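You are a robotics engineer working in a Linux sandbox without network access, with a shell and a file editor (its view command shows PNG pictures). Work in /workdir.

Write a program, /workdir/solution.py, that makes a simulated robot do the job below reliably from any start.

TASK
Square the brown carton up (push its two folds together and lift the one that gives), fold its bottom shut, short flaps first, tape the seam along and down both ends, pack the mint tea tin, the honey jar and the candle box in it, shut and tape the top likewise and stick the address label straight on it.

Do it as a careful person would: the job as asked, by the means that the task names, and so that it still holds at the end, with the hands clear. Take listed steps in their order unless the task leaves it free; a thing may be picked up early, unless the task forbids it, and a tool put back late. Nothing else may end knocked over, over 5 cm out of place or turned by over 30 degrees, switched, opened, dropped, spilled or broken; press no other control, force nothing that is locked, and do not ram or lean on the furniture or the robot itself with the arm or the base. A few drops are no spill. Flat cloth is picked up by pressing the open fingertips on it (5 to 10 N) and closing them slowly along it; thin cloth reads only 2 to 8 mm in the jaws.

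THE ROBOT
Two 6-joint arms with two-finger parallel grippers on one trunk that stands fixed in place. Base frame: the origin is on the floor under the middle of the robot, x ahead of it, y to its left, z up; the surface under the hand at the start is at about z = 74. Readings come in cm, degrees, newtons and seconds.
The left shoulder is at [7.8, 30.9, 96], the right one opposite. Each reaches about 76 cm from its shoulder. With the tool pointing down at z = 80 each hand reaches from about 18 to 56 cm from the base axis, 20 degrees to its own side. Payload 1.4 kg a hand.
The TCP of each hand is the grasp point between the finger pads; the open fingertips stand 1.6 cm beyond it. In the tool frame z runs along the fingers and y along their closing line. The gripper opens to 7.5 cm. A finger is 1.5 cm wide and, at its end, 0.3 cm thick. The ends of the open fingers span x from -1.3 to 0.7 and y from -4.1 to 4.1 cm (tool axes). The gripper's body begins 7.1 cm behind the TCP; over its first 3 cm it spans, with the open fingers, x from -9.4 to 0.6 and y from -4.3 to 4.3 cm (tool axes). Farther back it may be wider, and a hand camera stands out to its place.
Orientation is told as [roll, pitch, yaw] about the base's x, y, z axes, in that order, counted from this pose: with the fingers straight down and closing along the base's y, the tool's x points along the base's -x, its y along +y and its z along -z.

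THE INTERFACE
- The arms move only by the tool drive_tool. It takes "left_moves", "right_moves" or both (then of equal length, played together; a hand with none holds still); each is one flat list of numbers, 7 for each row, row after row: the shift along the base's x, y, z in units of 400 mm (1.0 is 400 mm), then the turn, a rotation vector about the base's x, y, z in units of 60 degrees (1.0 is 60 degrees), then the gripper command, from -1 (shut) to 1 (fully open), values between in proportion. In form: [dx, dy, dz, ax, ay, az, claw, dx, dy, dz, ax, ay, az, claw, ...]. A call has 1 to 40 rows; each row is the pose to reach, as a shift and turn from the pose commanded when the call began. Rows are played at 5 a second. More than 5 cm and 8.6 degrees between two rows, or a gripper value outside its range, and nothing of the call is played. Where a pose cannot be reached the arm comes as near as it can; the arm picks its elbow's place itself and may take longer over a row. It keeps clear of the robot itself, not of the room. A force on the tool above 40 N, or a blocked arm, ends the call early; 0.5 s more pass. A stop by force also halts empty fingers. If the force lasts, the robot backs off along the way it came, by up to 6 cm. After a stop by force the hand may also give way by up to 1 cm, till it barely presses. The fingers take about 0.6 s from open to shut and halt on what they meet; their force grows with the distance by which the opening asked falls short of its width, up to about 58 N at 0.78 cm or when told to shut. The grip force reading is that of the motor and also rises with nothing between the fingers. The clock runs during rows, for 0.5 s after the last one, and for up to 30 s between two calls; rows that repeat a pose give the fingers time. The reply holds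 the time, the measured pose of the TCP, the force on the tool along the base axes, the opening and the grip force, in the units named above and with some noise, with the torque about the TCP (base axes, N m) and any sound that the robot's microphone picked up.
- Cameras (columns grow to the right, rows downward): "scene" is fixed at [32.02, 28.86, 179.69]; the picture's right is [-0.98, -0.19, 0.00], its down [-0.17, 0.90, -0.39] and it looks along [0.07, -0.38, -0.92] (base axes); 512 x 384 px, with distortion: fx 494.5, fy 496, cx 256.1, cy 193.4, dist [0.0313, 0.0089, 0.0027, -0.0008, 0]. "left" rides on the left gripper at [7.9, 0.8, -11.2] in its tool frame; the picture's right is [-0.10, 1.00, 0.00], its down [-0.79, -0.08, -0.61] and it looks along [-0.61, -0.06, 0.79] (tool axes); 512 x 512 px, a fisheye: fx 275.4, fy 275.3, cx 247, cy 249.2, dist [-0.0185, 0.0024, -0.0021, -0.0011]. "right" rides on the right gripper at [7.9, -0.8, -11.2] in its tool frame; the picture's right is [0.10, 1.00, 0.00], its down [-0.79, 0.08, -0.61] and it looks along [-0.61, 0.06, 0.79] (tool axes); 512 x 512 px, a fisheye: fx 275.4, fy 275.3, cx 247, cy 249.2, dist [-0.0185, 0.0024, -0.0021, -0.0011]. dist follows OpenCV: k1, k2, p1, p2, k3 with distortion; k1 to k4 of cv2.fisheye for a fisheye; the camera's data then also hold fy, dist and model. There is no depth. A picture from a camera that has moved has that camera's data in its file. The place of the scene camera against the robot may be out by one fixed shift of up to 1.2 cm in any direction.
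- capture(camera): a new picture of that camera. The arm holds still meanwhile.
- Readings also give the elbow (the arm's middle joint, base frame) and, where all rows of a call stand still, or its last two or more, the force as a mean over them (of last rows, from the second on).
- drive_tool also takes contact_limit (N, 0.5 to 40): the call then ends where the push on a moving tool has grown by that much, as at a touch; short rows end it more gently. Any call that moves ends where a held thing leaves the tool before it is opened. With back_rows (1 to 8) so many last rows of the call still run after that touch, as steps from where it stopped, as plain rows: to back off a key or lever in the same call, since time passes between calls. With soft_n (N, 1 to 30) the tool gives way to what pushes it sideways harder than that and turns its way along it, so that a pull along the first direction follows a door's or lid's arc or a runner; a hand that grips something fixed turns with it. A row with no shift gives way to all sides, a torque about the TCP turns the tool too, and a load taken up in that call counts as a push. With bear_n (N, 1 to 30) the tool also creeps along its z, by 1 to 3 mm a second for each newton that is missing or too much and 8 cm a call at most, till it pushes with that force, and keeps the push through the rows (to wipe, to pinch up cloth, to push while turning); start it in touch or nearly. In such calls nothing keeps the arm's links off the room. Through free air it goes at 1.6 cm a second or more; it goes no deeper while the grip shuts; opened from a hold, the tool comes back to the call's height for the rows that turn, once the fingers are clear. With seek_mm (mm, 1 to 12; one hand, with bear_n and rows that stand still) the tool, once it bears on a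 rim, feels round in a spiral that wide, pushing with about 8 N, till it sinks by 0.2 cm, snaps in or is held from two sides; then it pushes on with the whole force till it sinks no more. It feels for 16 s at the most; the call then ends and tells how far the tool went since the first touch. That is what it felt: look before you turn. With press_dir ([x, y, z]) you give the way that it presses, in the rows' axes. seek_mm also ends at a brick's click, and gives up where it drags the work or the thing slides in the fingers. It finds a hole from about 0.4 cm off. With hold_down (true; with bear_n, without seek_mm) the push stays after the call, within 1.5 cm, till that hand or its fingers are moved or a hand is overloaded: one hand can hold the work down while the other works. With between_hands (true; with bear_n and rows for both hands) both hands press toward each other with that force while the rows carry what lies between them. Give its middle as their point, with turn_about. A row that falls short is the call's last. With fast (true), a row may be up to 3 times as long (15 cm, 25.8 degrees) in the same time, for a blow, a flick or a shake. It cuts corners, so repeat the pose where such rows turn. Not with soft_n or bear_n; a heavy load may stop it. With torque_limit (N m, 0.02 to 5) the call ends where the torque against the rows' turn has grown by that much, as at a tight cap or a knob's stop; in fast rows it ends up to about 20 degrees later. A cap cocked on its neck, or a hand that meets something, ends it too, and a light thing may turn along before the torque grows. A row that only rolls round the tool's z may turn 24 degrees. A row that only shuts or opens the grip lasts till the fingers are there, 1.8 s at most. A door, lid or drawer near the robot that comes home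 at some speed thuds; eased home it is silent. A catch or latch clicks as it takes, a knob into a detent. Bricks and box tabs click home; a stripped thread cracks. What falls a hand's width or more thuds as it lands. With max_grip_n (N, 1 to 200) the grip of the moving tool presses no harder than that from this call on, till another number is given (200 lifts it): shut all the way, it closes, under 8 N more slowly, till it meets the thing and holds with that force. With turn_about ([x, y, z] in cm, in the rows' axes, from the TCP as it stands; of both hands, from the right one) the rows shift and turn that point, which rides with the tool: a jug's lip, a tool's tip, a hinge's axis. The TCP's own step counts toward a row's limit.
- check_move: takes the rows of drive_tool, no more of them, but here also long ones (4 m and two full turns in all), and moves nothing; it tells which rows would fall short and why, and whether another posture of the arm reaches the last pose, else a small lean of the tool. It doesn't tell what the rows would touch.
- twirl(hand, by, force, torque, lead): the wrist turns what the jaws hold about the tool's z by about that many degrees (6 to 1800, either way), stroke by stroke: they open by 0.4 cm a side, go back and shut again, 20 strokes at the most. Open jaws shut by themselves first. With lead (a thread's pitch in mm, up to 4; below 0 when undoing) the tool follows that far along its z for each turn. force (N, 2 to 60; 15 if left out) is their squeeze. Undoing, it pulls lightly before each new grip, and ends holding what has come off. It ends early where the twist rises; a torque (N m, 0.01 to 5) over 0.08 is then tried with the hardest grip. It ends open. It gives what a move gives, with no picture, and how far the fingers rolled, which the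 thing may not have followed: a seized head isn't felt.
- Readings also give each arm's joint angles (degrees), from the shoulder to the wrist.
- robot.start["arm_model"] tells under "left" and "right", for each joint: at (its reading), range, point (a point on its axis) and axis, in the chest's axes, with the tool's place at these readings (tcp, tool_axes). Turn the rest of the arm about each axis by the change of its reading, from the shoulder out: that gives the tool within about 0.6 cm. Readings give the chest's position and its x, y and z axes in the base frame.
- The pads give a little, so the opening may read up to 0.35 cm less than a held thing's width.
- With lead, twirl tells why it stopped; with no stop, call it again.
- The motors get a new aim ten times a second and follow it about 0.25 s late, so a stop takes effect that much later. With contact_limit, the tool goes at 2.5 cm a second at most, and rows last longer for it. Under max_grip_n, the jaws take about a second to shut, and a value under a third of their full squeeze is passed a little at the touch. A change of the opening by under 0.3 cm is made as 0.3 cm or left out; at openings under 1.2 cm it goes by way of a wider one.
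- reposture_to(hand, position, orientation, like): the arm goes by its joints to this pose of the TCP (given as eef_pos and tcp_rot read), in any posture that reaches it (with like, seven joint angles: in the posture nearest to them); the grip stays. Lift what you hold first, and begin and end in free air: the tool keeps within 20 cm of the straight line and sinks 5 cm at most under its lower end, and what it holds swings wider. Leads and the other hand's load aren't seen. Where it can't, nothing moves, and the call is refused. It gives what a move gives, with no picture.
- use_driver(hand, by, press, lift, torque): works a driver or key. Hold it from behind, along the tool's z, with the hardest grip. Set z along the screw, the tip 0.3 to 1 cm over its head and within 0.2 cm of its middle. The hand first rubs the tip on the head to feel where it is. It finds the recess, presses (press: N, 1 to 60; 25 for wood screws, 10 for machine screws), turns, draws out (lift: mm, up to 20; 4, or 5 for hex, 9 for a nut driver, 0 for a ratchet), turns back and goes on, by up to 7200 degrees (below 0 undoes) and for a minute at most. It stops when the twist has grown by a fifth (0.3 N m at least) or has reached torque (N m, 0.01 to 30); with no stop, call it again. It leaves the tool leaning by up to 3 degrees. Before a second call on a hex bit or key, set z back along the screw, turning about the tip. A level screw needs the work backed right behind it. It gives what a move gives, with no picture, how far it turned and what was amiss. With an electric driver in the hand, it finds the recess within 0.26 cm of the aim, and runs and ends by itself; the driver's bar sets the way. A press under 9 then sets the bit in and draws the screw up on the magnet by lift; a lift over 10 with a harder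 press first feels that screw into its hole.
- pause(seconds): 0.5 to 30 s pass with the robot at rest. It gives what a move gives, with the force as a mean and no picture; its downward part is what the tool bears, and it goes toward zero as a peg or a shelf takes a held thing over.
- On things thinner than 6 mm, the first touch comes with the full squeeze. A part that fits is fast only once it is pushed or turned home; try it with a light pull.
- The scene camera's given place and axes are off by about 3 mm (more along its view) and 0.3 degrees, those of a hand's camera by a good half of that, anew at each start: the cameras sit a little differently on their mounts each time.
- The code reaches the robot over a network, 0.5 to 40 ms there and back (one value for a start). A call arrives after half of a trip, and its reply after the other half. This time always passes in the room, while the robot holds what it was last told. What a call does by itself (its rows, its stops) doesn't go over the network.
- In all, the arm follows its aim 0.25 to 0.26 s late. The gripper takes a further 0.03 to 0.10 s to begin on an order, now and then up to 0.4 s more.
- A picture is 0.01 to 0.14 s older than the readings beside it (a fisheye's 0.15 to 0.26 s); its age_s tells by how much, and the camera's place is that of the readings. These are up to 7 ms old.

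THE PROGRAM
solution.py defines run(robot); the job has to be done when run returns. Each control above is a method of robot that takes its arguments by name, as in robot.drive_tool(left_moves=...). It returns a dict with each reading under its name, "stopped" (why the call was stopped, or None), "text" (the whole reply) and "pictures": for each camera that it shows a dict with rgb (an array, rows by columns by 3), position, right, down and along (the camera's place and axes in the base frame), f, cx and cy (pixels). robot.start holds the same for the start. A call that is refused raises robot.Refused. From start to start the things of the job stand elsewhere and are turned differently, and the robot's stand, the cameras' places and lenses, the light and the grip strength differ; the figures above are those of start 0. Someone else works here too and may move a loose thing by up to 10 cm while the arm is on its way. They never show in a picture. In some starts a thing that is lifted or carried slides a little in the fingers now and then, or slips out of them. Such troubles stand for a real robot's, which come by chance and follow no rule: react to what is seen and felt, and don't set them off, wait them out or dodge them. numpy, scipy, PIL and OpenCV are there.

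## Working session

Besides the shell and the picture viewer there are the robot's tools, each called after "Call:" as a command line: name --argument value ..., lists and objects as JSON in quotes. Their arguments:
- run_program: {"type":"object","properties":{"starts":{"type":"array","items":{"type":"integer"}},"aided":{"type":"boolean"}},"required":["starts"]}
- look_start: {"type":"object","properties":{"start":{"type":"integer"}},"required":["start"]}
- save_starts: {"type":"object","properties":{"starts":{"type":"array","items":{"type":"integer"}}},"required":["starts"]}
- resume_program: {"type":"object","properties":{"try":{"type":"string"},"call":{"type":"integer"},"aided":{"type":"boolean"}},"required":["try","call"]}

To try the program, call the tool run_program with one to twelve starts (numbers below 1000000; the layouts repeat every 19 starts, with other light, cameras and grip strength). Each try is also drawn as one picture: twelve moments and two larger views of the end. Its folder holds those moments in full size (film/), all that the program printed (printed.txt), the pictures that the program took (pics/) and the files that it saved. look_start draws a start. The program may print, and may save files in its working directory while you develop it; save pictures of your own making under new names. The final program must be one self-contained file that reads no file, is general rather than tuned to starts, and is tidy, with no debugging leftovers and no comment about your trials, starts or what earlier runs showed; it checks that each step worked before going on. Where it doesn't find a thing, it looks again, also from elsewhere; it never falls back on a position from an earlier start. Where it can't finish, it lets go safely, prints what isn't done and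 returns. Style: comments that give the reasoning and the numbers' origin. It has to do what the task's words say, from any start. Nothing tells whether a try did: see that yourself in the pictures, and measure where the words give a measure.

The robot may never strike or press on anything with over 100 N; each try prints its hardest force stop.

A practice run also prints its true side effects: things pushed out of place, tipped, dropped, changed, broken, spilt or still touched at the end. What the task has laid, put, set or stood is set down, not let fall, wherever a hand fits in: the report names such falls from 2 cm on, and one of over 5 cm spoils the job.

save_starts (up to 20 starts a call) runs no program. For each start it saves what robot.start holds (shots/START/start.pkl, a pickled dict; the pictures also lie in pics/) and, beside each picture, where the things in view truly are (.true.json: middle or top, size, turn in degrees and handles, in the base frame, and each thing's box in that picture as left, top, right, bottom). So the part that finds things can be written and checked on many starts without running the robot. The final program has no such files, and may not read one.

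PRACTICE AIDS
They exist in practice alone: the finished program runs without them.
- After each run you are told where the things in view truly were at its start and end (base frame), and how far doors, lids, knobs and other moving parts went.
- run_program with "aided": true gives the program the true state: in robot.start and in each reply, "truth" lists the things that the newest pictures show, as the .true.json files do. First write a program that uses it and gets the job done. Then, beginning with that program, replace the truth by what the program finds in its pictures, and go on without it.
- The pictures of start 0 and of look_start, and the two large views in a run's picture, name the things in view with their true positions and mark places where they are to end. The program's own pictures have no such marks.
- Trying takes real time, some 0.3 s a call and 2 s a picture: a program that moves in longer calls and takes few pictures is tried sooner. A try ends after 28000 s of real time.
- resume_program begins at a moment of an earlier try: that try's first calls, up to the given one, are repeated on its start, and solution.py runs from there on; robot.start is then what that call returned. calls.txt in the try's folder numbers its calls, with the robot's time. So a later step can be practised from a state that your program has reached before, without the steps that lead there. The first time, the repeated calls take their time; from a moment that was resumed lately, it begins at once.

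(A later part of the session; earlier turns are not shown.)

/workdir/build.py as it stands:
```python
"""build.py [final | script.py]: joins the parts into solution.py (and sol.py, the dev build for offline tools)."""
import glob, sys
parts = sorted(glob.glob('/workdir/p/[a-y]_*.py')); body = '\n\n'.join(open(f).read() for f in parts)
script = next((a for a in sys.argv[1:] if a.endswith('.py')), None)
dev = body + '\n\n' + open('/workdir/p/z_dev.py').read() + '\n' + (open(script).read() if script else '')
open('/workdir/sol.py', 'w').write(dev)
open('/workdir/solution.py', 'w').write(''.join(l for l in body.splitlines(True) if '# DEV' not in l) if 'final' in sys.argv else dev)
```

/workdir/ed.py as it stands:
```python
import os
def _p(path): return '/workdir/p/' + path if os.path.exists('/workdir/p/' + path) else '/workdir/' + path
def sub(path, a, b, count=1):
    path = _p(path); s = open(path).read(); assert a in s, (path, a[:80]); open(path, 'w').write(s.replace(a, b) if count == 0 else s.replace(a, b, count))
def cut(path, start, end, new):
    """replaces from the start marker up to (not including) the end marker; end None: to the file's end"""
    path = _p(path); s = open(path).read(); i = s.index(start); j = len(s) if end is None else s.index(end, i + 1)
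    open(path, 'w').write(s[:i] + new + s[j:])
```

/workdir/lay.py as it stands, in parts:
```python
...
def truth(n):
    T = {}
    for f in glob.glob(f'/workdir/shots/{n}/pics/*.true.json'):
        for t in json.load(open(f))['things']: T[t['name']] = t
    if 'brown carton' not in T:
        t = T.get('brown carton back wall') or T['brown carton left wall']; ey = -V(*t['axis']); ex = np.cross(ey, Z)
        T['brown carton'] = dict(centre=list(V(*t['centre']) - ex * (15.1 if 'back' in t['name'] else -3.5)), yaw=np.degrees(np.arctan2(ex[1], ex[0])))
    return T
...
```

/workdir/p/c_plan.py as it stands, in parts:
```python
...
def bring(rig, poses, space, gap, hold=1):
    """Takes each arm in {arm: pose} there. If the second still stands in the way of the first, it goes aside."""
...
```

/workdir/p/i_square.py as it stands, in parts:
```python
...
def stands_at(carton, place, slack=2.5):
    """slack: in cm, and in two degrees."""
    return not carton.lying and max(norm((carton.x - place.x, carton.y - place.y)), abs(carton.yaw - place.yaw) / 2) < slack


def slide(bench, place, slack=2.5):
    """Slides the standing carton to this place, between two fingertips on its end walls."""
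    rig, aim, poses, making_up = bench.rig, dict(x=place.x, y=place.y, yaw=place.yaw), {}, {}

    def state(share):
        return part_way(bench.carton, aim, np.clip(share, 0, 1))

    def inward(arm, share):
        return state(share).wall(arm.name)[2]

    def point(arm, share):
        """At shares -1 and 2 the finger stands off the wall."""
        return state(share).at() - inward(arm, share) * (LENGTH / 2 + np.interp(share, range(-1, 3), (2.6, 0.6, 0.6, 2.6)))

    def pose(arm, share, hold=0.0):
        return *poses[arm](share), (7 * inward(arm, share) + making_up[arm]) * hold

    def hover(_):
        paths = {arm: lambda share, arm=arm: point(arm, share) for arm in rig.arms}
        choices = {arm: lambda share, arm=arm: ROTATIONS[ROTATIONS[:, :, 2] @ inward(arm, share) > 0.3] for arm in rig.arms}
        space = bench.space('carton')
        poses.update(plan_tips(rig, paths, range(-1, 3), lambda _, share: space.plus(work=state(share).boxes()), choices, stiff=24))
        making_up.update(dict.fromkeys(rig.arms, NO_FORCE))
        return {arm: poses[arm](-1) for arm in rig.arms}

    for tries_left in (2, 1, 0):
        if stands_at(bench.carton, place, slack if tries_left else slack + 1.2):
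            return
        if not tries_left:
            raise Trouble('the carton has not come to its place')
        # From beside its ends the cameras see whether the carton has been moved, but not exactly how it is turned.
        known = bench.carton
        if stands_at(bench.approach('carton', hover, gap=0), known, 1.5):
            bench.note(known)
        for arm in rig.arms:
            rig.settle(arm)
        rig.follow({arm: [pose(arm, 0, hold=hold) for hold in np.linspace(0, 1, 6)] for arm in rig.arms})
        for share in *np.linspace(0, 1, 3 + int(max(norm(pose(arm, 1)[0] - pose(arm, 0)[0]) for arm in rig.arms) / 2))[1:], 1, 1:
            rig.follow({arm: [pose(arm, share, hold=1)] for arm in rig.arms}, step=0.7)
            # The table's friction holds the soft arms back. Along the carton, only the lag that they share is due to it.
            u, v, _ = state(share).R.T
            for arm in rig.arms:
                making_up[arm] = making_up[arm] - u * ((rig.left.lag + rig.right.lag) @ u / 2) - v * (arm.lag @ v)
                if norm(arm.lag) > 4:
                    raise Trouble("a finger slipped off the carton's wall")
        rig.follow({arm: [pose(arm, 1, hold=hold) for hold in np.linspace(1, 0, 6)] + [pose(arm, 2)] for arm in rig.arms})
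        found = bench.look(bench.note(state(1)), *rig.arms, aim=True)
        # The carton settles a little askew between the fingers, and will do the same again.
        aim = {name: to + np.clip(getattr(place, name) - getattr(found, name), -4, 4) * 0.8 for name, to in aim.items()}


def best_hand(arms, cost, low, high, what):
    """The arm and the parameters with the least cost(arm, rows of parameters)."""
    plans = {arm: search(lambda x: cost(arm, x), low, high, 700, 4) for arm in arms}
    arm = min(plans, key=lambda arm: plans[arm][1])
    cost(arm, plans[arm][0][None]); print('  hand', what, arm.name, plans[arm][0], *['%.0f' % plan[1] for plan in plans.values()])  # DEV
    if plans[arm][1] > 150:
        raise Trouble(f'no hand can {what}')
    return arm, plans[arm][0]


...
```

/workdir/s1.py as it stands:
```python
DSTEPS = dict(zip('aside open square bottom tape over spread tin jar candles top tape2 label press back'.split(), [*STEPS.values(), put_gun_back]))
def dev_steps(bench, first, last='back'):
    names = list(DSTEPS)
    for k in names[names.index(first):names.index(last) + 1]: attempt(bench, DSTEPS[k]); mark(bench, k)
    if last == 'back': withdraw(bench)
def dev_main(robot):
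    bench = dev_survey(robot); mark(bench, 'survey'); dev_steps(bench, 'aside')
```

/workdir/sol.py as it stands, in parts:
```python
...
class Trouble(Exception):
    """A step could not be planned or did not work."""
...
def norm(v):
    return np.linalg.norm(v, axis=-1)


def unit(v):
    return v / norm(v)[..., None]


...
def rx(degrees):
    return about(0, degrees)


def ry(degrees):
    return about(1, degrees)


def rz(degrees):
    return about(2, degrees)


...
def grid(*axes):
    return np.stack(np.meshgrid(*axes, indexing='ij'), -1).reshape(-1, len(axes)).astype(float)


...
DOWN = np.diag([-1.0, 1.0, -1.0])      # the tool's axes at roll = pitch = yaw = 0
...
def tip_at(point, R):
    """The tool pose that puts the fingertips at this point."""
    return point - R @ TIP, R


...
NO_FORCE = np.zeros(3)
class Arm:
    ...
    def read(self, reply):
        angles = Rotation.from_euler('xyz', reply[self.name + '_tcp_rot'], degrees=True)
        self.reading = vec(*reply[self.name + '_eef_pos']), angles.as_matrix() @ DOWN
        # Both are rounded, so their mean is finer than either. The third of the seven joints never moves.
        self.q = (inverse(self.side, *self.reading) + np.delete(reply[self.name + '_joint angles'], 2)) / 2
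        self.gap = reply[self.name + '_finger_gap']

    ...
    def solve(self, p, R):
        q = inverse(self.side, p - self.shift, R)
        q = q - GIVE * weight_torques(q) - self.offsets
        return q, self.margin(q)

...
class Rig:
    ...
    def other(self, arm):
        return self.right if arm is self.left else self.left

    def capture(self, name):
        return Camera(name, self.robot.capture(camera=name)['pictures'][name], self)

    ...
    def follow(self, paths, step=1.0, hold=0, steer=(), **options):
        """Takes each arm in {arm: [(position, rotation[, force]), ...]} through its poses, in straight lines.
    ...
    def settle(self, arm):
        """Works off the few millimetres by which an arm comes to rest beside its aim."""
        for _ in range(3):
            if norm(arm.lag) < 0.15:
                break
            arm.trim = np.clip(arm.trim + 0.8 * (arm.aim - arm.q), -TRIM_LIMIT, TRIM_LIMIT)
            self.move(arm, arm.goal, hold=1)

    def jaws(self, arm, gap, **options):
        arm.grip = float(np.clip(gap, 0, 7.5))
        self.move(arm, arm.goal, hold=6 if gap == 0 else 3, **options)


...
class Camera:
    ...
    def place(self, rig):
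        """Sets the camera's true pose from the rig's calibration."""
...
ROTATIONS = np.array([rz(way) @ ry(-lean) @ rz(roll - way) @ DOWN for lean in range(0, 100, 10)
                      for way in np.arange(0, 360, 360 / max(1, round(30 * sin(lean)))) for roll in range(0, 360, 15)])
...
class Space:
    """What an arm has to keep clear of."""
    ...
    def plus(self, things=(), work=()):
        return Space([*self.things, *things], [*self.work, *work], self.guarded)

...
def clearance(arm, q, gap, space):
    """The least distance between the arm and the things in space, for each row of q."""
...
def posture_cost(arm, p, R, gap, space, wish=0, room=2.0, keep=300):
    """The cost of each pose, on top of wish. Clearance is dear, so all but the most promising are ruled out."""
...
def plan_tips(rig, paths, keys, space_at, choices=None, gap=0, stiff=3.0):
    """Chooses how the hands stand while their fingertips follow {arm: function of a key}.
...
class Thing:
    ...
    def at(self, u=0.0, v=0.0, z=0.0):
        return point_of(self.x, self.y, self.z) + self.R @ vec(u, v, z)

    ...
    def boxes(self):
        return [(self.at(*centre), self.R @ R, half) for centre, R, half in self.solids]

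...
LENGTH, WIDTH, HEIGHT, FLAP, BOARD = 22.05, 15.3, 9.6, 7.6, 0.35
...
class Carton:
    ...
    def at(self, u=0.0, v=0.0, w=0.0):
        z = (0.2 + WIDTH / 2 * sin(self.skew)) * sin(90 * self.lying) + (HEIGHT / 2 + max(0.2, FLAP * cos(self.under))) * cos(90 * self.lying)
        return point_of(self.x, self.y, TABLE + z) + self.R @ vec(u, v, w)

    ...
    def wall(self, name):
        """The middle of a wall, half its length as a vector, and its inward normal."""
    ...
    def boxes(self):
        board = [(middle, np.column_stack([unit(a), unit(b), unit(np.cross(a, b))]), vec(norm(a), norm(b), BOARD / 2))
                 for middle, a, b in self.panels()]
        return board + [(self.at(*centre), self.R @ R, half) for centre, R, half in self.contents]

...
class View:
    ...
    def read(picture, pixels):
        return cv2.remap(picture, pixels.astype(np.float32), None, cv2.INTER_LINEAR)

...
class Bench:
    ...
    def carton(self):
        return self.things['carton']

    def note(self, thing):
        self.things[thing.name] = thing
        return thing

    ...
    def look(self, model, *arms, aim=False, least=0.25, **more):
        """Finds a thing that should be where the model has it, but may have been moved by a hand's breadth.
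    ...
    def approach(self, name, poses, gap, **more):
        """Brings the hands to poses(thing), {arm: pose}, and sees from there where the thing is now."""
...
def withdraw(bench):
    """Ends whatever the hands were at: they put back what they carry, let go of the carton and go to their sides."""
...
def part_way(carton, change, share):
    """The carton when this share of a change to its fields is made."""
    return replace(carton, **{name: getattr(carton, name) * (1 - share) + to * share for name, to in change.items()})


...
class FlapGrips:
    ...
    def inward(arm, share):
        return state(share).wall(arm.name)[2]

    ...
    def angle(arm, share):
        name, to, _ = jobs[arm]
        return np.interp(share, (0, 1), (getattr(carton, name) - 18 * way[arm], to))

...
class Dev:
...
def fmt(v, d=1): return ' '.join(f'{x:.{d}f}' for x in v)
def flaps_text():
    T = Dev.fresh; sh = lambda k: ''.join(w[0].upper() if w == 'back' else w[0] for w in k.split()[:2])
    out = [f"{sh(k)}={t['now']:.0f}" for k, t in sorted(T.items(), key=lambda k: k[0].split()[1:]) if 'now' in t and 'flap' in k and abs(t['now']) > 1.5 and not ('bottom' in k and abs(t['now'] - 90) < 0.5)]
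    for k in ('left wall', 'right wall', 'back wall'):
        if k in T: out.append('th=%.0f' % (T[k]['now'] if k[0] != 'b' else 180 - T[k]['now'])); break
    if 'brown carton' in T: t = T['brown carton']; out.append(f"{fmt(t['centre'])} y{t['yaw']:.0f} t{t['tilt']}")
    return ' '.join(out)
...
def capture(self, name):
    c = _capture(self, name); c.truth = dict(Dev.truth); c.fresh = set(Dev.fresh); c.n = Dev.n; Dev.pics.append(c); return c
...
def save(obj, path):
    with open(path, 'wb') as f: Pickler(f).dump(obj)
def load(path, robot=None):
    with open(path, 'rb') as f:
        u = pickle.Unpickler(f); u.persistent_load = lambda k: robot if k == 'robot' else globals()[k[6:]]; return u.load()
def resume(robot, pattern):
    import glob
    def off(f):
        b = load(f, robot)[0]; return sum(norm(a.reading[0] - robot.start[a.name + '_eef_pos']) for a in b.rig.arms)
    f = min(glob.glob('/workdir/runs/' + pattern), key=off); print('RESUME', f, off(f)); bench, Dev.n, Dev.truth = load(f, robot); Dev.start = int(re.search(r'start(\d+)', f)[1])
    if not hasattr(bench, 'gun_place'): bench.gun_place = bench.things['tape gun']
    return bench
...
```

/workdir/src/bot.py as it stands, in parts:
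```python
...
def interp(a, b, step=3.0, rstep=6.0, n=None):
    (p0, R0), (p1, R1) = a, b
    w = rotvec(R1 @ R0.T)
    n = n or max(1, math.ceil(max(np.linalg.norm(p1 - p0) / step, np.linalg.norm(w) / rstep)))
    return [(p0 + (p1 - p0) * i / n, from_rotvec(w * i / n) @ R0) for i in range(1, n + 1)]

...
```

```bash
cd /workdir && cat > /tmp/q.py <<'E'
import sys, io, contextlib; sys.path.insert(0,'.')
from sol import *
import sol
for st,to in (('40/state_top',(38.2,-21,-59)),('64/state_top',(37.5,-24,-62)),('41/state_top',(38.2,-21,-59)),('44/state_bottom',(38,-21,-56))):
  bench,_,_=load(f'runs/117_start{st}.pkl'); rig=bench.rig; print(st, fmt((bench.carton.x,bench.carton.y,bench.carton.yaw)))
  aim=dict(zip(('x','y','yaw'),to))
  for v,w in ((0,0),(0,2),(-3,2),(-5,0),(-5,2)):
    state=lambda s: part_way(bench.carton, aim, np.clip(s,0,1)); inward=lambda a,s: state(s).wall(a.name)[2]
    point=lambda a,s: state(s).at(0,v,w)-inward(a,s)*(LENGTH/2+np.interp(s,range(-1,3),(2.6,0.6,0.6,2.6)))
    paths={a:lambda s,a=a:point(a,s) for a in rig.arms}; choices={a:lambda s,a=a:ROTATIONS[ROTATIONS[:,:,2]@inward(a,s)>0.3] for a in rig.arms}
    space=bench.space('carton'); o=io.StringIO()
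    with contextlib.redirect_stdout(o): P=plan_tips(rig,paths,range(-1,3),lambda _,s:space.plus(work=state(s).boxes()),choices,stiff=24)
    c=[l.split()[3] for l in o.getvalue().split('\n')[2:4]]
    print('  ',v,w,*['%s cost %s z %s c %.1f |'%(a.name[0],k,P[a](1)[1][:,2]@state(1).R, min(clearance(a,a.solve(*P[a](s))[0],0,Space([],state(s).boxes()))[0] for s in (0,1))) for a,k in zip(rig.arms,c)])
E
python3 /tmp/q.py
```

```text
40/state_top 37.7 -12.8 -48.4
   0 0 l cost 15 z [ 0.7 -0.3 -0.6] c 1.6 | r cost 11 z [-0.3  0.1 -0.9] c 2.3 |
   0 2 l cost 13 z [ 0.7 -0.5 -0.5] c 2.1 | r cost 9 z [-0.3  0.1 -0.9] c 2.5 |
   -3 2 l cost 12 z [ 0.8 -0.4 -0.5] c 2.1 | r cost 9 z [-0.3  0.1 -0.9] c 1.9 |
   -5 0 l cost 20 z [ 0.8 -0.4 -0.5] c 1.5 | r cost 9 z [-0.3  0.1 -0.9] c 2.0 |
   -5 2 l cost 12 z [ 0.8 -0.4 -0.5] c 2.3 | r cost 9 z [-0.3  0.1 -0.9] c 2.1 |
64/state_top 34.5 -15.7 -51.8
   0 0 l cost 28 z [ 0.7 -0.2 -0.6] c 1.7 | r cost 10 z [-0.4  0.6 -0.6] c 2.2 |
   0 2 l cost 19 z [ 0.8 -0.  -0.6] c 1.7 | r cost 10 z [-0.4  0.6 -0.6] c 2.2 |
   -3 2 l cost 24 z [ 0.8 -0.3 -0.5] c 1.6 | r cost 10 z [-0.6  0.5 -0.6] c 2.3 |
   -5 0 l cost 43 z [ 0.6 -0.2 -0.8] c 0.6 | r cost 10 z [-0.4  0.6 -0.6] c 2.2 |
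   -5 2 l cost 30 z [ 0.8 -0.3 -0.5] c 1.1 | r cost 10 z [-0.6  0.5 -0.6] c 2.1 |
41/state_top 31.2 -19.5 -54.0
   0 0 l cost 27 z [ 0.6  0.  -0.8] c 1.3 | r cost 7 z [-0.3  0.4 -0.9] c 2.0 |
   0 2 l cost 11 z [ 0.8 -0.  -0.6] c 2.1 | r cost 7 z [-0.3  0.4 -0.9] c 2.4 |
   -3 2 l cost 44 z [ 0.7 -0.3 -0.6] c 0.5 | r cost 6 z [-0.3  0.1 -0.9] c 2.3 |
   -5 0 l cost 76 z [ 0.6 -0.2 -0.8] c -0.0 | r cost 6 z [-0.3  0.1 -0.9] c 2.4 |
   -5 2 l cost 67 z [ 0.7 -0.3 -0.6] c 0.3 | r cost 6 z [-0.3  0.1 -0.9] c 2.3 |
44/state_bottom 40.0 -19.6 -54.7
   0 0 l cost 3 z [ 0.9 -0.1 -0.3] c 2.5 | r cost 5 z [-0.3  0.4 -0.9] c 1.8 |
   0 2 l cost 3 z [ 0.9 -0.3 -0.2] c 3.1 | r cost 5 z [-0.3  0.4 -0.9] c 2.0 |
   -3 2 l cost 3 z [ 0.9 -0.3 -0.2] c 3.0 | r cost 5 z [-0.3  0.4 -0.9] c 2.3 |
   -5 0 l cost 3 z [ 0.9 -0.1 -0.3] c 2.0 | r cost 5 z [-0.3  0.4 -0.9] c 2.9 |
   -5 2 l cost 3 z [ 0.9 -0.1 -0.3] c 3.3 | r cost 5 z [-0.3  0.4 -0.9] c 2.0 |
```

```bash
cd /workdir && cat > x1.py <<'E'
exec(open('/workdir/s1.py').read())
def slide1(bench, aim, vs=(0, 0), w=0, squeeze=7, least=0.3, pic=False):
    rig, poses, making_up = bench.rig, {}, {}; aim = dict(zip(('x', 'y', 'yaw'), aim)); V = dict(zip(rig.arms, vs))
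    def state(share): return part_way(bench.carton, aim, np.clip(share, 0, 1))
    def inward(arm, share): return state(share).wall(arm.name)[2]
    def point(arm, share): return state(share).at(0, V[arm], w) - inward(arm, share) * (LENGTH / 2 + np.interp(share, range(-1, 3), (2.6, 0.6, 0.6, 2.6)))
    def pose(arm, share, hold=0.0): return *poses[arm](share), (squeeze * unit(point(rig.other(arm), share) - point(arm, share)) + making_up[arm]) * hold
    paths = {arm: lambda share, arm=arm: point(arm, share) for arm in rig.arms}
    choices = {arm: lambda share, arm=arm: ROTATIONS[ROTATIONS[:, :, 2] @ inward(arm, share) > least] for arm in rig.arms}
    space = bench.space('carton')
    poses.update(plan_tips(rig, paths, range(-1, 3), lambda _, share: space.plus(work=state(share).boxes()), choices, stiff=24))
    making_up.update(dict.fromkeys(rig.arms, NO_FORCE))
    bring(rig, {arm: poses[arm](-1) for arm in rig.arms}, bench.space(), 0, hold=3)
    for arm in rig.arms: rig.settle(arm)
    rig.follow({arm: [pose(arm, 0, hold=hold) for hold in np.linspace(0, 1, 6)] for arm in rig.arms})
    y0 = Dev.truth['brown carton']['yaw']
    for share in *np.linspace(0, 1, 3 + int(max(norm(pose(arm, 1)[0] - pose(arm, 0)[0]) for arm in rig.arms) / 2))[1:], 1, 1:
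        rig.follow({arm: [pose(arm, share, hold=1)] for arm in rig.arms}, step=0.7)
        u, v, _ = state(share).R.T
        for arm in rig.arms: making_up[arm] = making_up[arm] - u * ((rig.left.lag + rig.right.lag) @ u / 2) - v * (arm.lag @ v)
    if pic: rig.capture('right'); rig.capture('scene')
    rig.follow({arm: [pose(arm, 1, hold=hold) for hold in np.linspace(1, 0, 6)] + [pose(arm, 2)] for arm in rig.arms})
    R = state(1).R.T @ poses[rig.right](1)[1]; before = bench.carton.yaw
    f = bench.look(bench.note(state(1)), *rig.arms, aim=True)
    print('RESULT', vs, w, squeeze, least, 'from %.1f squeezed %.0f to %.0f err' % (before, y0, aim['yaw']), fmt((f.x - aim['x'], f.y - aim['y'], f.yaw - aim['yaw'])), 'x', R[:, 0], 'z', R[:, 2], 'mu', making_up[rig.left] @ f.R, making_up[rig.right] @ f.R)
def dev_main(robot):
    bench = resume(robot, '117_start40/state_top.pkl')
    slide1(bench, (38, -21, -63), pic=True)
    for o in (dict(pic=True), dict(squeeze=12), dict(w=2.5), dict(w=2.5, squeeze=12), dict(w=2.5, vs=(-3, -3)), dict(w=2.5, least=0.55)):
        for aim in ((38, -21, -56), (38, -21, -63)):
            try: slide1(bench, aim, **o)
            except Trouble as t: print('RESULT', o, t); withdraw(bench); bench.look(bench.carton, *bench.rig.arms, aim=True)
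E
python3 build.py x1.py
```

```text
(no output)
```

Call:
resume_program --try "117_start40" --call 1181 --aided true

```text
start 40: the program ran to its end; ended at 1644 s after 477 calls; force stops 0; side effects: none; picture: runs/120_start40/film.png
truly, at the start (base frame, cm): brown carton middle [33.2, -12.8, 74.2], turned -94.0 degrees; mint tea tin middle [28.1, 5.7, 78.0], turned 95.0 degrees; brown carton inside top [29.0, -12.5, 81.8], turned -94.0 degrees; honey jar middle [27.5, 13.1, 77.8], turned 95.0 degrees; candle box middle [26.8, 20.5, 77.1], turned -175.0 degrees; address label middle [42.4, 10.8, 81.5], turned -73.0 degrees; gift tray middle [27.5, 13.1, 74.7], turned 95.0 degrees; label feeder middle [44.9, 11.6, 77.7], turned -73.0 degrees; brown carton left wall middle [33.5, -9.3, 74.8], turned to 2.0 degrees (shut 90.0, open 0.0); brown carton left bottom flap middle [25.3, -8.7, 74.8], turned to 0.0 degrees (shut 90.0, open 0.0); brown carton front bottom flap middle [24.6, -12.2, 74.2], turned to 0.0 degrees (shut 90.0, open 0.0); brown carton back wall middle [32.1, -27.8, 75.1], turned to 178.0 degrees (shut 90.0, open 0.0); brown carton back bottom flap middle [23.5, -27.1, 75.1], turned to 0.0 degrees (shut 90.0, open 0.0); brown carton left top flap middle [41.7, -9.9, 74.8], turned to 0.0 degrees (shut 90.0, open 0.0); brown carton front top flap middle [41.8, -13.4, 74.2], turned to 0.0 degrees (shut 90.0, open 0.0); brown carton back top flap middle [40.7, -28.4, 75.1], turned to 0.0 degrees (shut 90.0, open 0.0)
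truly, at the end (base frame, cm): brown carton middle [44.7, -17.0, 79.0], turned -59.0 degrees; mint tea tin middle [36.0, -13.7, 78.1], turned -57.0 degrees; candle box middle [37.4, -21.4, 76.9], turned -147.0 degrees; address label middle [42.4, 10.8, 81.5], turned -73.0 degrees; brown carton left top flap middle [34.6, -14.8, 83.5], turned to 88.7 degrees (shut 90.0, open 0.0); brown carton back top flap middle [34.5, -23.9, 86.1], turned to 53.0 degrees (shut 90.0, open 0.0); brown carton right top flap middle [42.0, -27.6, 82.9], turned to 97.5 degrees (shut 90.0, open 0.0); brown carton front top flap middle [42.1, -18.5, 86.2], turned to 51.6 degrees (shut 90.0, open 0.0); brown carton left wall middle [32.5, -11.6, 79.0], turned to 87.5 degrees (shut 90.0, open 0.0); brown carton back wall middle [31.9, -25.4, 79.0], turned to 92.5 degrees (shut 90.0, open 0.0); brown carton right wall middle [44.1, -30.8, 79.0], turned to 87.5 degrees (shut 90.0, open 0.0); brown carton left bottom flap middle [34.6, -14.8, 74.6], turned to 89.7 degrees (shut 90.0, open 0.0); brown carton right bottom flap middle [42.0, -27.6, 74.8], turned to 92.9 degrees (shut 90.0, open 0.0); brown carton front bottom flap middle [41.4, -18.9, 74.2], turned to 89.9 degrees (shut 90.0, open 0.0); label feeder middle [44.9, 11.6, 77.7], turned -73.0 degrees; gift tray middle [27.5, 13.1, 74.7], turned 95.0 degrees
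truly, parts that move: brown carton left wall turns from 90 (shut) to 0 (open) degrees: 2 at the start, 2 to 135 on the way, 87.5 at the end; brown carton left bottom flap turns from 90 (shut) to 0 (open) degrees: 0 at the start, 0 to 153.6 on the way, 89.7 at the end; brown carton front bottom flap turns from 90 (shut) to 0 (open) degrees: 0 at the start, -56.4 to 90.4 on the way, 89.9 at the end; brown carton back wall turns from 90 (shut) to 0 (open) degrees: 178 at the start, 45 to 178 on the way, 92.5 at the end; brown carton back bottom flap turns from 90 (shut) to 0 (open) degrees: 0 at the start, -50.1 to 90.5 on the way, 90 at the end; brown carton left top flap turns from 90 (shut) to 0 (open) degrees: 0 at the start, -58.4 to 105.6 on the way, 88.7 at the end; brown carton front top flap turns from 90 (shut) to 0 (open) degrees: 0 at the start, -57.2 to 88.9 on the way, 51.6 at the end; brown carton back top flap turns from 90 (shut) to 0 (open) degrees: 0 at the start, -57.3 to 90.5 on the way, 53 at the end
wall 464 cpu 28
```

```bash
cd /workdir && grep -a RESULT runs/120_start40/out.txt | cut -c8-190; tail -2 runs/120_start40/out.txt | cut -c1-150; ls runs/120_start40/pics | grep png | head -12
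```

```text
(0, 0) 0 7 0.3 from -48.4 squeezed -48 to -63 err 0.3 0.4 -2.6 x [-0.9  0.2  0.5] z [-0.5  0.2 -0.9] mu [0.6 0.1 0. ] [0.5 0.  0. ]
(0, 0) 0 7 0.3 from -65.6 squeezed -65 to -56 err -0.2 -0.0 -5.5 x [-0.9  0.1  0.3] z [-0.3  0.1 -0.9] mu [-0.2 -3.6  0. ] [-0.5  0.4  0. ]
(0, 0) 0 7 0.3 from -61.5 squeezed -61 to -63 err -0.4 -0.0 0.7 x [-0.9 -0.1  0.3] z [-0.4  0.4 -0.9] mu [-0.1  1.9  0. ] [-0.1 -0.9  0. ]
(0, 0) 0 12 0.3 from -62.3 squeezed -67 to -56 err -1.4 -0.5 -9.0 x [-0.9  0.1  0.3] z [-0.3  0.1 -0.9] mu [ 0.7 -4.1  0. ] [-0.3  2.2  0. ]
(0, 0) 0 12 0.3 from -65.0 squeezed -68 to -63 err -2.0 -0.7 -5.4 x [-0.9 -0.1  0.3] z [-0.4  0.4 -0.9] mu [-0.1  1.3  0. ] [0.  0.5 0. ]
(0, 0) 2.5 7 0.3 from -68.4 squeezed -67 to -56 err -1.4 -0.1 -6.5 x [-0.9 -0.3  0.2] z [-0.4  0.7 -0.6] mu [ 0.8 -2.6  0. ] [ 0.7 -0.8  0. ]
(0, 0) 2.5 7 0.3 from -62.5 squeezed -63 to -63 err -1.4 -0.3 -0.6 x [-0.9 -0.1  0.3] z [-0.4  0.4 -0.9] mu [0.3 0.9 0. ] [ 0.3 -1.   0. ]
(0, 0) 2.5 12 0.3 from -63.6 squeezed -63 to -56 err -1.2 -0.3 -6.2 x [-0.9 -0.1  0.5] z [-0.4  0.5 -0.8] mu [ 0.6 -1.3  0. ] [0.4 0.7 0. ]
(0, 0) 2.5 12 0.3 from -62.2 squeezed -61 to -63 err -1.2 -0.2 1.4 x [-0.9 -0.1  0.3] z [-0.4  0.4 -0.9] mu [0.6 1.3 0. ] [0.6 0.7 0. ]
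(-3, -3) 2.5 7 0.3 from -61.6 squeezed -61 to -56 err -0.1 0.2 0.7 x [-0.2  0.7  0.7] z [-0.5  0.5 -0.6] mu [0.1 0.3 0. ] [0.  0.1 0. ]
(-3, -3) 2.5 7 0.3 from -55.3 squeezed -55 to -63 err -1.3 -0.6 -1.3 x [-0.9 -0.1  0.3] z [-0.3  0.1 -0.9] mu [-2.   0.3  0. ] [-2.  -0.6  0. ]
(0, 0) 2.5 7 0.55 from -64.3 squeezed -64 to -56 err -0.0 0.1 -0.3 x [0.  0.9 0.5] z [-0.7  0.4 -0.6] mu [-0.1 -2.2  0. ] [-0.   1.4  0. ]
(0, 0) 2.5 7 0.55 from -56.3 squeezed -56 to -63 err -0.3 -0.2 3.7 x [-0.5  0.6  0.6] z [-0.6  0.2 -0.8] mu [-0.8  2.2  0. ] [-0.9 -0.5  0. ]
  LOOK carton 37.7 -21.2 -59.3 skew 91 moved -0.3 -0.2 3.7 score 0.49 err 0.0 0.1 0.0 -0.3
RESULT (0, 0) 2.5 7 0.55 from -56.3 squeezed -56 to -63 err -0.3 -0.2 3.7 x [-0.5  0.6  0.6] z [-0.6  0.2 -0.8] mu [-0.8  2.2  0. ] [-0.9 -0.5  0. ]
1241_scene.png
1278_right.png
1279_scene.png
1284_left.png
1287_right.png
1288_scene.png
1307_right.png
1308_scene.png
1313_left.png
1316_right.png
1317_scene.png
1346_right.png
```

```bash
cd /workdir && python3 -c "
from PIL import Image
im=Image.new('RGB',(1100,512)); im.paste(Image.open('runs/120_start40/pics/1307_right.png'),(0,0)); im.paste(Image.open('runs/120_start40/pics/1308_scene.png').crop((200,80,384,240)).resize((588,512),Image.LANCZOS),(512,0)); im.save('v/a.png')"
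```

```text
(no output)
```

View /workdir/v/a.png

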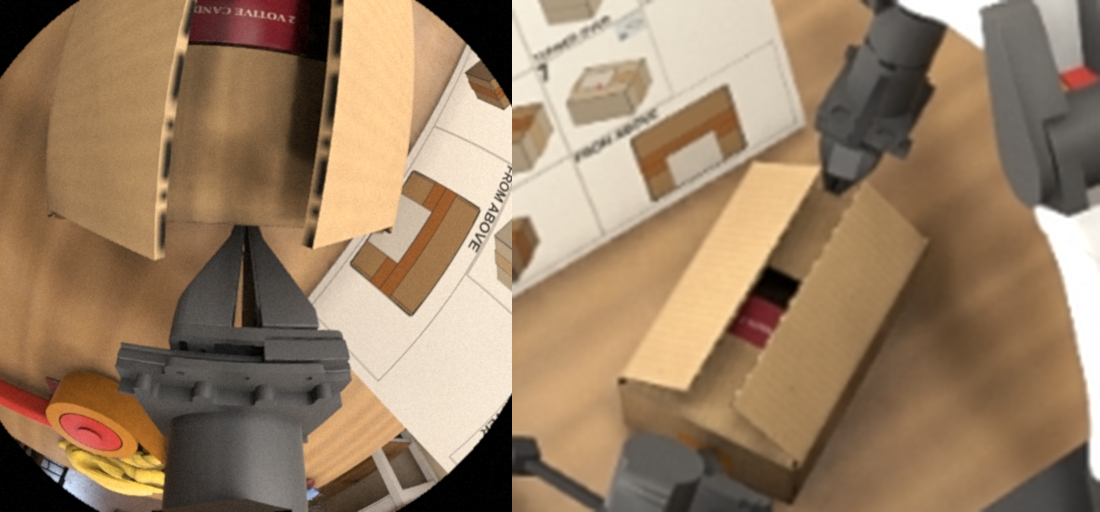

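```bash
cd /workdir && cat > /tmp/e.py <<'E'
from ed import *
cut('i_square.py', 'def slide(', 'def best_hand(', '''def slide(bench, place, slack=2.5):
    """Slides the standing carton to this place. Fingertips slip on its walls, so two opposite corners sit in the open jaws."""
    rig, aim, gap, poses, making_up = bench.rig, dict(x=place.x, y=place.y, yaw=place.yaw), 4, {}, {}
    # Squeezed across its corners, a carton with no tape on it would go out of square.
    squeeze = 6 if bench.carton.under else 1

    def state(share):
        return part_way(bench.carton, aim, np.clip(share, 0, 1))

    def corner(arm, share):
        middle, half, _ = state(share).wall(arm.name)
        return middle + half * arm.side + 1.5 * Z

    def facing(arm, share):
        """Axes whose first halves the corner's angle."""
        return state(share).R @ rz(45 - 90 * arm.side)

    def point(arm, share):
        """At shares -1 and 2 the fingers stand off the walls."""
        return corner(arm, share) + facing(arm, share) @ X * (gap / 2 - np.interp(share, range(-1, 3), (4, 0.8, 0.8, 4)))

    def pose(arm, share, hold=0.0):
        return *poses[arm](share), (squeeze * unit(corner(rig.other(arm), share) - corner(arm, share)) + making_up[arm]) * hold

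    def hover(_):
        lean, flip = grid(range(30, 81, 5), (0, 180)).T
        paths = {arm: lambda share, arm=arm: point(arm, share) for arm in rig.arms}
        choices = {arm: lambda share, arm=arm: facing(arm, share) @ ry(-lean) @ rz(flip) @ DOWN for arm in rig.arms}
        space = bench.space('carton')
        poses.update(plan_tips(rig, paths, range(-1, 3), lambda _, share: space.plus(work=state(share).boxes()), choices, gap, 6))
        making_up.update(dict.fromkeys(rig.arms, NO_FORCE))
        return {arm: poses[arm](-1) for arm in rig.arms}

    for tries_left in (2, 1, 0):
        if stands_at(bench.carton, place, slack if tries_left else slack + 1.2):
            return
        if not tries_left:
            raise Trouble('the carton has not come to its place')
        bench.approach('carton', hover, gap)
        for arm in rig.arms:
            rig.settle(arm)
        rig.follow({arm: [pose(arm, 0, hold=hold) for hold in np.linspace(0, 1, 6)] for arm in rig.arms})
        for share in *np.linspace(0, 1, 3 + int(max(norm(pose(arm, 1)[0] - pose(arm, 0)[0]) for arm in rig.arms) / 2))[1:], 1, 1:
            rig.follow({arm: [pose(arm, share, hold=1)] for arm in rig.arms}, step=0.7)
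            # The table's friction holds the soft arms back. In line with the two, only the lag that they share is due to it.
            u = unit(corner(rig.right, share) - corner(rig.left, share))
            v = np.cross(Z, u)
            for arm in rig.arms:
                making_up[arm] = making_up[arm] - u * ((rig.left.lag + rig.right.lag) @ u / 2) - v * (arm.lag @ v)
                if norm(arm.lag) > 4:
                    raise Trouble("a hand slipped off the carton's corner")
        rig.follow({arm: [pose(arm, 1, hold=hold) for hold in np.linspace(1, 0, 6)] + [pose(arm, 2)] for arm in rig.arms})
        found = bench.look(bench.note(state(1)), *rig.arms, aim=True)
        print('  SLIDE err', fmt([getattr(found, k) - to for k, to in aim.items()]), [(poses[a](1)[1][2] * 10).round().tolist() for a in rig.arms], flaps_text())  # DEV
        # Where it has missed its place, it will do the same again.
        aim = {name: to + np.clip(getattr(place, name) - getattr(found, name), -4, 4) * 0.8 for name, to in aim.items()}


''')
E
PYTHONPATH=. python3 /tmp/e.py; cat > x1.py <<'E'
exec(open('/workdir/s1.py').read())
def dev_main(robot):
    bench = resume(robot, '117_start40/state_top.pkl')
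    for aim in ((38, -21, -63), (38, -21, -56), (38, -21, -63), (31, -19, -52), (38, -21, -59), (42, -28, -66), (38, -21, -59), (40, -11, -50), (38, -21, -59)):
        print('SLIDE to', aim)
        try: slide(bench, replace(bench.carton, **dict(zip(('x', 'y', 'yaw'), aim))), 1.4)
        except Trouble as t: print('SLIDE', t); withdraw(bench); bench.look(bench.carton, *bench.rig.arms, aim=True)
E
python3 build.py x1.py
```

```text
(no output)
```

Call:
resume_program --try "117_start40" --call 1181 --aided true

```text
start 40: the program ran to its end; ended at 1484 s after 349 calls; force stops 0; side effects: none; picture: runs/121_start40/film.png
truly, at the start (base frame, cm): brown carton middle [33.2, -12.8, 74.2], turned -94.0 degrees; mint tea tin middle [28.1, 5.7, 78.0], turned 95.0 degrees; brown carton inside top [29.0, -12.5, 81.8], turned -94.0 degrees; honey jar middle [27.5, 13.1, 77.8], turned 95.0 degrees; candle box middle [26.8, 20.5, 77.1], turned -175.0 degrees; address label middle [42.4, 10.8, 81.5], turned -73.0 degrees; gift tray middle [27.5, 13.1, 74.7], turned 95.0 degrees; label feeder middle [44.9, 11.6, 77.7], turned -73.0 degrees; brown carton left wall middle [33.5, -9.3, 74.8], turned to 2.0 degrees (shut 90.0, open 0.0); brown carton left bottom flap middle [25.3, -8.7, 74.8], turned to 0.0 degrees (shut 90.0, open 0.0); brown carton front bottom flap middle [24.6, -12.2, 74.2], turned to 0.0 degrees (shut 90.0, open 0.0); brown carton back wall middle [32.1, -27.8, 75.1], turned to 178.0 degrees (shut 90.0, open 0.0); brown carton back bottom flap middle [23.5, -27.1, 75.1], turned to 0.0 degrees (shut 90.0, open 0.0); brown carton left top flap middle [41.7, -9.9, 74.8], turned to 0.0 degrees (shut 90.0, open 0.0);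 brown carton front top flap middle [41.8, -13.4, 74.2], turned to 0.0 degrees (shut 90.0, open 0.0); brown carton back top flap middle [40.7, -28.4, 75.1], turned to 0.0 degrees (shut 90.0, open 0.0)
truly, at the end (base frame, cm): brown carton middle [45.1, -17.0, 79.0], turned -59.0 degrees; mint tea tin middle [36.3, -13.6, 78.1], turned -58.0 degrees; candle box middle [37.8, -21.2, 76.9], turned -147.0 degrees; address label middle [42.5, 10.9, 81.5], turned -72.0 degrees; brown carton back top flap middle [34.8, -23.8, 86.1], turned to 53.0 degrees (shut 90.0, open 0.0); brown carton right top flap middle [42.4, -27.6, 82.9], turned to 97.4 degrees (shut 90.0, open 0.0); brown carton front top flap middle [42.6, -18.6, 86.3], turned to 49.6 degrees (shut 90.0, open 0.0); brown carton left top flap middle [34.9, -14.9, 83.6], turned to 88.2 degrees (shut 90.0, open 0.0); brown carton right wall middle [44.5, -30.8, 79.0], turned to 88.4 degrees (shut 90.0, open 0.0); brown carton back wall middle [32.2, -25.4, 79.0], turned to 91.6 degrees (shut 90.0, open 0.0); brown carton left wall middle [32.9, -11.7, 79.0], turned to 88.4 degrees (shut 90.0, open 0.0); brown carton right bottom flap middle [42.4, -27.6, 74.8], turned to 92.7 degrees (shut 90.0, open 0.0); brown carton left bottom flap middle [34.9, -14.9, 74.6], turned to 89.7 degrees (shut 90.0, open 0.0); brown carton front bottom flap middle [41.9, -19.0, 74.2], turned to 89.9 degrees (shut 90.0, open 0.0); label feeder middle [44.9, 11.7, 77.7], turned -72.0 degrees; leaflet middle [64.5, -14.7, 87.3], turned -90.0 degrees
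truly, parts that move: brown carton left wall turns from 90 (shut) to 0 (open) degrees: 2 at the start, 2 to 88.4 on the way, 88.4 at the end; brown carton left bottom flap turns from 90 (shut) to 0 (open) degrees: 0 at the start, 0 to 89.7 on the way, 89.7 at the end; brown carton front bottom flap turns from 90 (shut) to 0 (open) degrees: 0 at the start, 0 to 90 on the way, 89.9 at the end; brown carton back wall turns from 90 (shut) to 0 (open) degrees: 178 at the start, 91.6 to 178 on the way, 91.6 at the end; brown carton back bottom flap turns from 90 (shut) to 0 (open) degrees: 0 at the start, 0 to 0 on the way, 0 at the end; brown carton left top flap turns from 90 (shut) to 0 (open) degrees: 0 at the start, 0 to 88.7 on the way, 88.2 at the end; brown carton front top flap turns from 90 (shut) to 0 (open) degrees: 0 at the start, 0 to 51.8 on the way, 49.6 at the end; brown carton back top flap turns from 90 (shut) to 0 (open) degrees: 0 at the start, 0 to 53.2 on the way, 53 at the end
wall 329 cpu 17
```

```bash
cd /workdir && awk '/tips left/{l=$4} /tips right/{r=$4} /SLIDE/{print $0, "c", l, r} /Error/' runs/121_start40/out.txt | sed -E 's/(rb|[lrfB]t)=[0-9]+ //g; s/\.0([],])/\1/g' | cut -c1-170
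```

```text
SLIDE to (38, -21, -63) c  
  SLIDE err 0.3 0.5 -1.1 [[-7, 0, -7], [6, 0, -8]] th=88 45.6 -17.0 79.0 y-64 t90 c 94 3
SLIDE to (38, -21, -56) c 94 3
  SLIDE err 0.4 0.2 -1.2 [[-7, -0, -7], [6, -0, -8]] th=88 45.2 -16.3 79.0 y-57 t90 c 74 3
SLIDE to (38, -21, -63) c 74 3
  SLIDE err 0.1 0.4 -0.1 [[-7, 0, -7], [6, 0, -8]] th=88 45.4 -17.0 79.0 y-63 t90 c 72 2
SLIDE to (31, -19, -52) c 72 2
  SLIDE err 0.3 0.3 -0.7 [[-8, -0, -6], [6, -0, -8]] th=88 37.8 -13.8 79.0 y-53 t90 c 81 2
SLIDE to (38, -21, -59) c 81 2
  SLIDE err 0.2 0.3 -0.8 [[-7, 0, -7], [6, -0, -8]] th=88 45.2 -16.6 79.0 y-59 t90 c 70 2
SLIDE to (42, -28, -66) c 70 2
  SLIDE err 0.4 0.2 -2.4 [[-9, 0, -4], [6, -0, -8]] th=88 49.8 -24.6 79.0 y-67 t90 c 52 3
SLIDE to (38, -21, -59) c 52 3
SLIDE there is no room for the left arm c 168 2
SLIDE to (40, -11, -50) c 168 2
SLIDE stopped in row 1 (right hand): the held thing left the tool; the commanded pose is now the measured one c 201 7
SLIDE to (38, -21, -59) c 201 7
  SLIDE err 0.0 -0.1 0.3 [[5, -0, -9], [6, 0, -8]] th=88 45.1 -17.0 79.0 y-59 t90 c 61 2
```

```bash
cd /workdir && cat > /tmp/q.py <<'E'
import sys, io, contextlib; sys.path.insert(0,'.')
from sol import *
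bench,_,_=load(f'runs/117_start40/state_top.pkl'); rig=bench.rig; a=rig.left; gap=4
for to in ((38,-21,-59),(42,-28,-66),(40,-11,-50),(31,-19,-52)):
  c=replace(bench.carton,x=to[0],y=to[1],yaw=to[2]); print(to)
  m,h,_=c.wall('left'); F=c.R@rz(-45); pt=m+h+1.5*Z+F@X*1.2
  for d in (0,20):
    out=[]
    for lean in (30,45,60,75):
      R=F@rz(d)@ry(-lean)@DOWN; q,mg=a.solve(*tip_at(pt,R))
      out.append('%s m%.0f t%.1f w%.1f'%(q[2:].round().astype(int),mg,clearance(a,q,gap,bench.space('carton'))[0],clearance(a,q,gap,Space([],c.boxes()))[0]))
    print('  ',d,*out,sep=' | ')
E
python3 /tmp/q.py; grep -a -B8 "SLIDE stopped" runs/121_start40/out.txt | sed -E 's/(rb|[lrfB]t)=[0-9]+ //g' | cut -c1-190 | tail -4
```

```text
(38, -21, -59)
   | 0 | [ 71  44  65 -58] m37 t4.6 w-1.7 | [ 84  28  51 -58] m46 t0.6 w0.1 | [ 94  10  36 -55] m32 t-3.7 w1.9 | [102 -19  23 -41] m19 t-3.3 w3.6
   | 20 | [ 81  31  72 -36] m47 t4.6 w-2.1 | [100   6  62 -34] m58 t0.5 w-1.5 | [113 -21  52 -29] m48 t-0.4 w0.3 | [120 -54  44 -18] m29 t-0.5 w2.4
(42, -28, -66)
   | 0 | [ 13  75  63 -64] m-21 t5.7 w-1.8 | [ 13  68  49 -65] m-21 t5.8 w-0.8 | [ 41  42  34 -62] m7 t3.2 w1.9 | [ 58  13  20 -49] m16 t-0.5 w3.6
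   | 20 | [ 13  66  70 -42] m-21 t6.1 w-2.1 | [ 59  29  59 -40] m25 t3.7 w-1.5 | [ 78   0  48 -34] m43 t2.8 w0.3 | [ 89 -32  39 -21] m35 t-0.5 w2.4
(40, -11, -50)
   | 0 | [ 97  33  65 -58] m54 t1.6 w-1.7 | [107  19  50 -60] m46 t0.6 w0.1 | [114   3  35 -58] m31 t-1.1 w1.9 | [121 -24  21 -47] m17 t-1.8 w3.6
   | 20 | [105  21  72 -36] m66 t0.8 w-2.1 | [120  -2  62 -35] m53 t0.2 w-1.5 | [131 -30  51 -30] m41 t-0.2 w0.3 | [138 -65  42 -19] m19 t-0.7 w2.4
(31, -19, -52)
   | 0 | [102  25  69 -44] m62 t5.7 w-1.7 | [116   4  57 -43] m53 t2.3 w0.1 | [126 -21  45 -38] m40 t1.7 w1.9 | [133 -55  34 -26] m29 t-1.9 w3.6
   | 20 | [108  16  79 -23] m65 t6.2 w-2.1 | [125 -11  72 -21] m48 t6.1 w-1.5 | [137 -41  65 -18] m35 t2.3 w0.3 | [144 -77  59 -11] m7 t-1.9 w1.9
[1465] l 42.7 -11.0 80.5 e -0.3 -0.5 0.7 F 7 1 -0 | r 40.4 -35.7 80.5 e 0.2 -0.1 0.8 F 2 -8 -0 | th=88 48.9 -19.5 79.0 y-61 t90
[1467] l 42.1 -9.4 80.5 e 0.1 -1.1 0.8 F 8 -1 -4 | r 40.5 -34.2 80.5 e 0.5 -0.6 0.7 F 2 -10 0 | th=88 48.8 -18.3 79.0 y-59 t90
[1469] l 42.1 -10.4 81.3 e -0.0 0.0 -0.0 F -0 2 -0 | r 41.2 -34.9 81.2 e -0.0 0.0 0.0 F -0 -1 -0 | th=88 48.8 -18.1 79.0 y-59 t90 !! stopped in row 1 (right hand): the held thing left the to
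SLIDE stopped in row 1 (right hand): the held thing left the tool; the commanded pose is now the measured one
```

```bash
cd /workdir && sed -n 1,40p p/a_base.py; grep -n "Stopped" p/*.py | cut -c1-140; cat > /tmp/q.py <<'E'
import sys, io, contextlib; sys.path.insert(0,'.')
from sol import *
gap=4
for st in ('40/state_top','44/state_bottom'):
 bench,_,_=load(f'runs/117_start{st}.pkl'); rig=bench.rig
 for to in ((38,-21,-59),(42,-28,-66),(40,-11,-50),(31,-19,-52),(46,-20,-55)):
  c=replace(bench.carton,x=to[0],y=to[1],yaw=to[2]); out=[]
  for a in rig.arms:
    m,h,_=c.wall(a.name); F=c.R@rz(45-90*a.side); pt=m+h*a.side+2*Z+F@X*1.0
    G=grid(range(-40,41,10),range(10,86,5),(0,180)); R=F@rx(G[:,0])@ry(-G[:,1])@rz(G[:,2])@DOWN
    k=posture_cost(a,*tip_at(pt,R),gap,bench.space('carton').plus(work=c.boxes()))
    out+=['%s %s %.0f'%(a.name[0],G[i].astype(int),k[i]) for i in np.argsort(k)[:2]]
  print(to,*out,sep=' | ')
E
python3 /tmp/q.py
```

```text
"""Makes up a flat carton, packs three goods in it, tapes it shut and labels it.

The arms' readings are off by up to some centimetres, so the program first calibrates both arms from their cameras.
After that every step goes the same way: look, plan the hands' postures against a box model of the room, move,
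and look again to see whether it worked. Lengths are in cm, angles in degrees, forces in N.
"""
import math
from contextlib import suppress
from dataclasses import dataclass, replace

import cv2
import numpy as np
from scipy.spatial.transform import Rotation, Slerp


class Trouble(Exception):
    """A step could not be planned or did not work."""


class Stopped(Trouble):
    """The robot ended a move early."""


class Unreachable(Stopped):
    """The robot says that a move would fall short, so it has not been begun."""


# ---------------------------------------------------------------- geometry

X, Y, Z = np.eye(3)
TABLE = 74.0
RANDOM = np.random.default_rng(0)      # shared by all searches, so that a second attempt finds other postures


def vec(*values):
    return np.array(values, float)


def norm(v):
    return np.linalg.norm(v, axis=-1)
p/a_base.py:20:class Stopped(Trouble):
p/a_base.py:24:class Unreachable(Stopped):
p/b_robot.py:148:            raise Stopped(str(refusal))
p/b_robot.py:159:            raise Stopped(why)
p/h_gun.py:62:        with suppress(Stopped):       # if one arm is in the other's way, that one gets free at its second turn
(38, -21, -59) | l [-20  25 180] 2 | l [-20  30 180] 2 | r [-30  30 180] 0 | r [-30  45 180] 0
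(42, -28, -66) | l [10 65  0] 0 | l [ 0 65  0] 0 | r [-30  30 180] 0 | r [-30  45 180] 0
(40, -11, -50) | l [ 0 45  0] 15 | l [10 45  0] 22 | r [-30  30 180] 0 | r [-30  45 180] 0
(31, -19, -52) | l [10 65  0] 1 | l [-10  60   0] 2 | r [-30  30 180] 0 | r [-30  45 180] 0
(46, -20, -55) | l [  0  20 180] 3 | l [  0  15 180] 3 | r [-30  30 180] 0 | r [-30  45 180] 0
(38, -21, -59) | l [ 0 65  0] 0 | l [ 0 60  0] 0 | r [-30  30 180] 0 | r [-30  45 180] 0
(42, -28, -66) | l [10 65  0] 0 | l [20 70  0] 0 | r [-30  30 180] 0 | r [-30  65 180] 0
(40, -11, -50) | l [30 85  0] 0 | l [20 85  0] 0 | r [-30  30 180] 0 | r [-30  45 180] 0
(31, -19, -52) | l [20 75  0] 0 | l [-20  70   0] 0 | r [-30  30 180] 0 | r [-30  65 180] 0
(46, -20, -55) | l [ 0 60  0] 0 | l [ 0 65  0] 0 | r [-30  30 180] 0 | r [-30  45 180] 0
```

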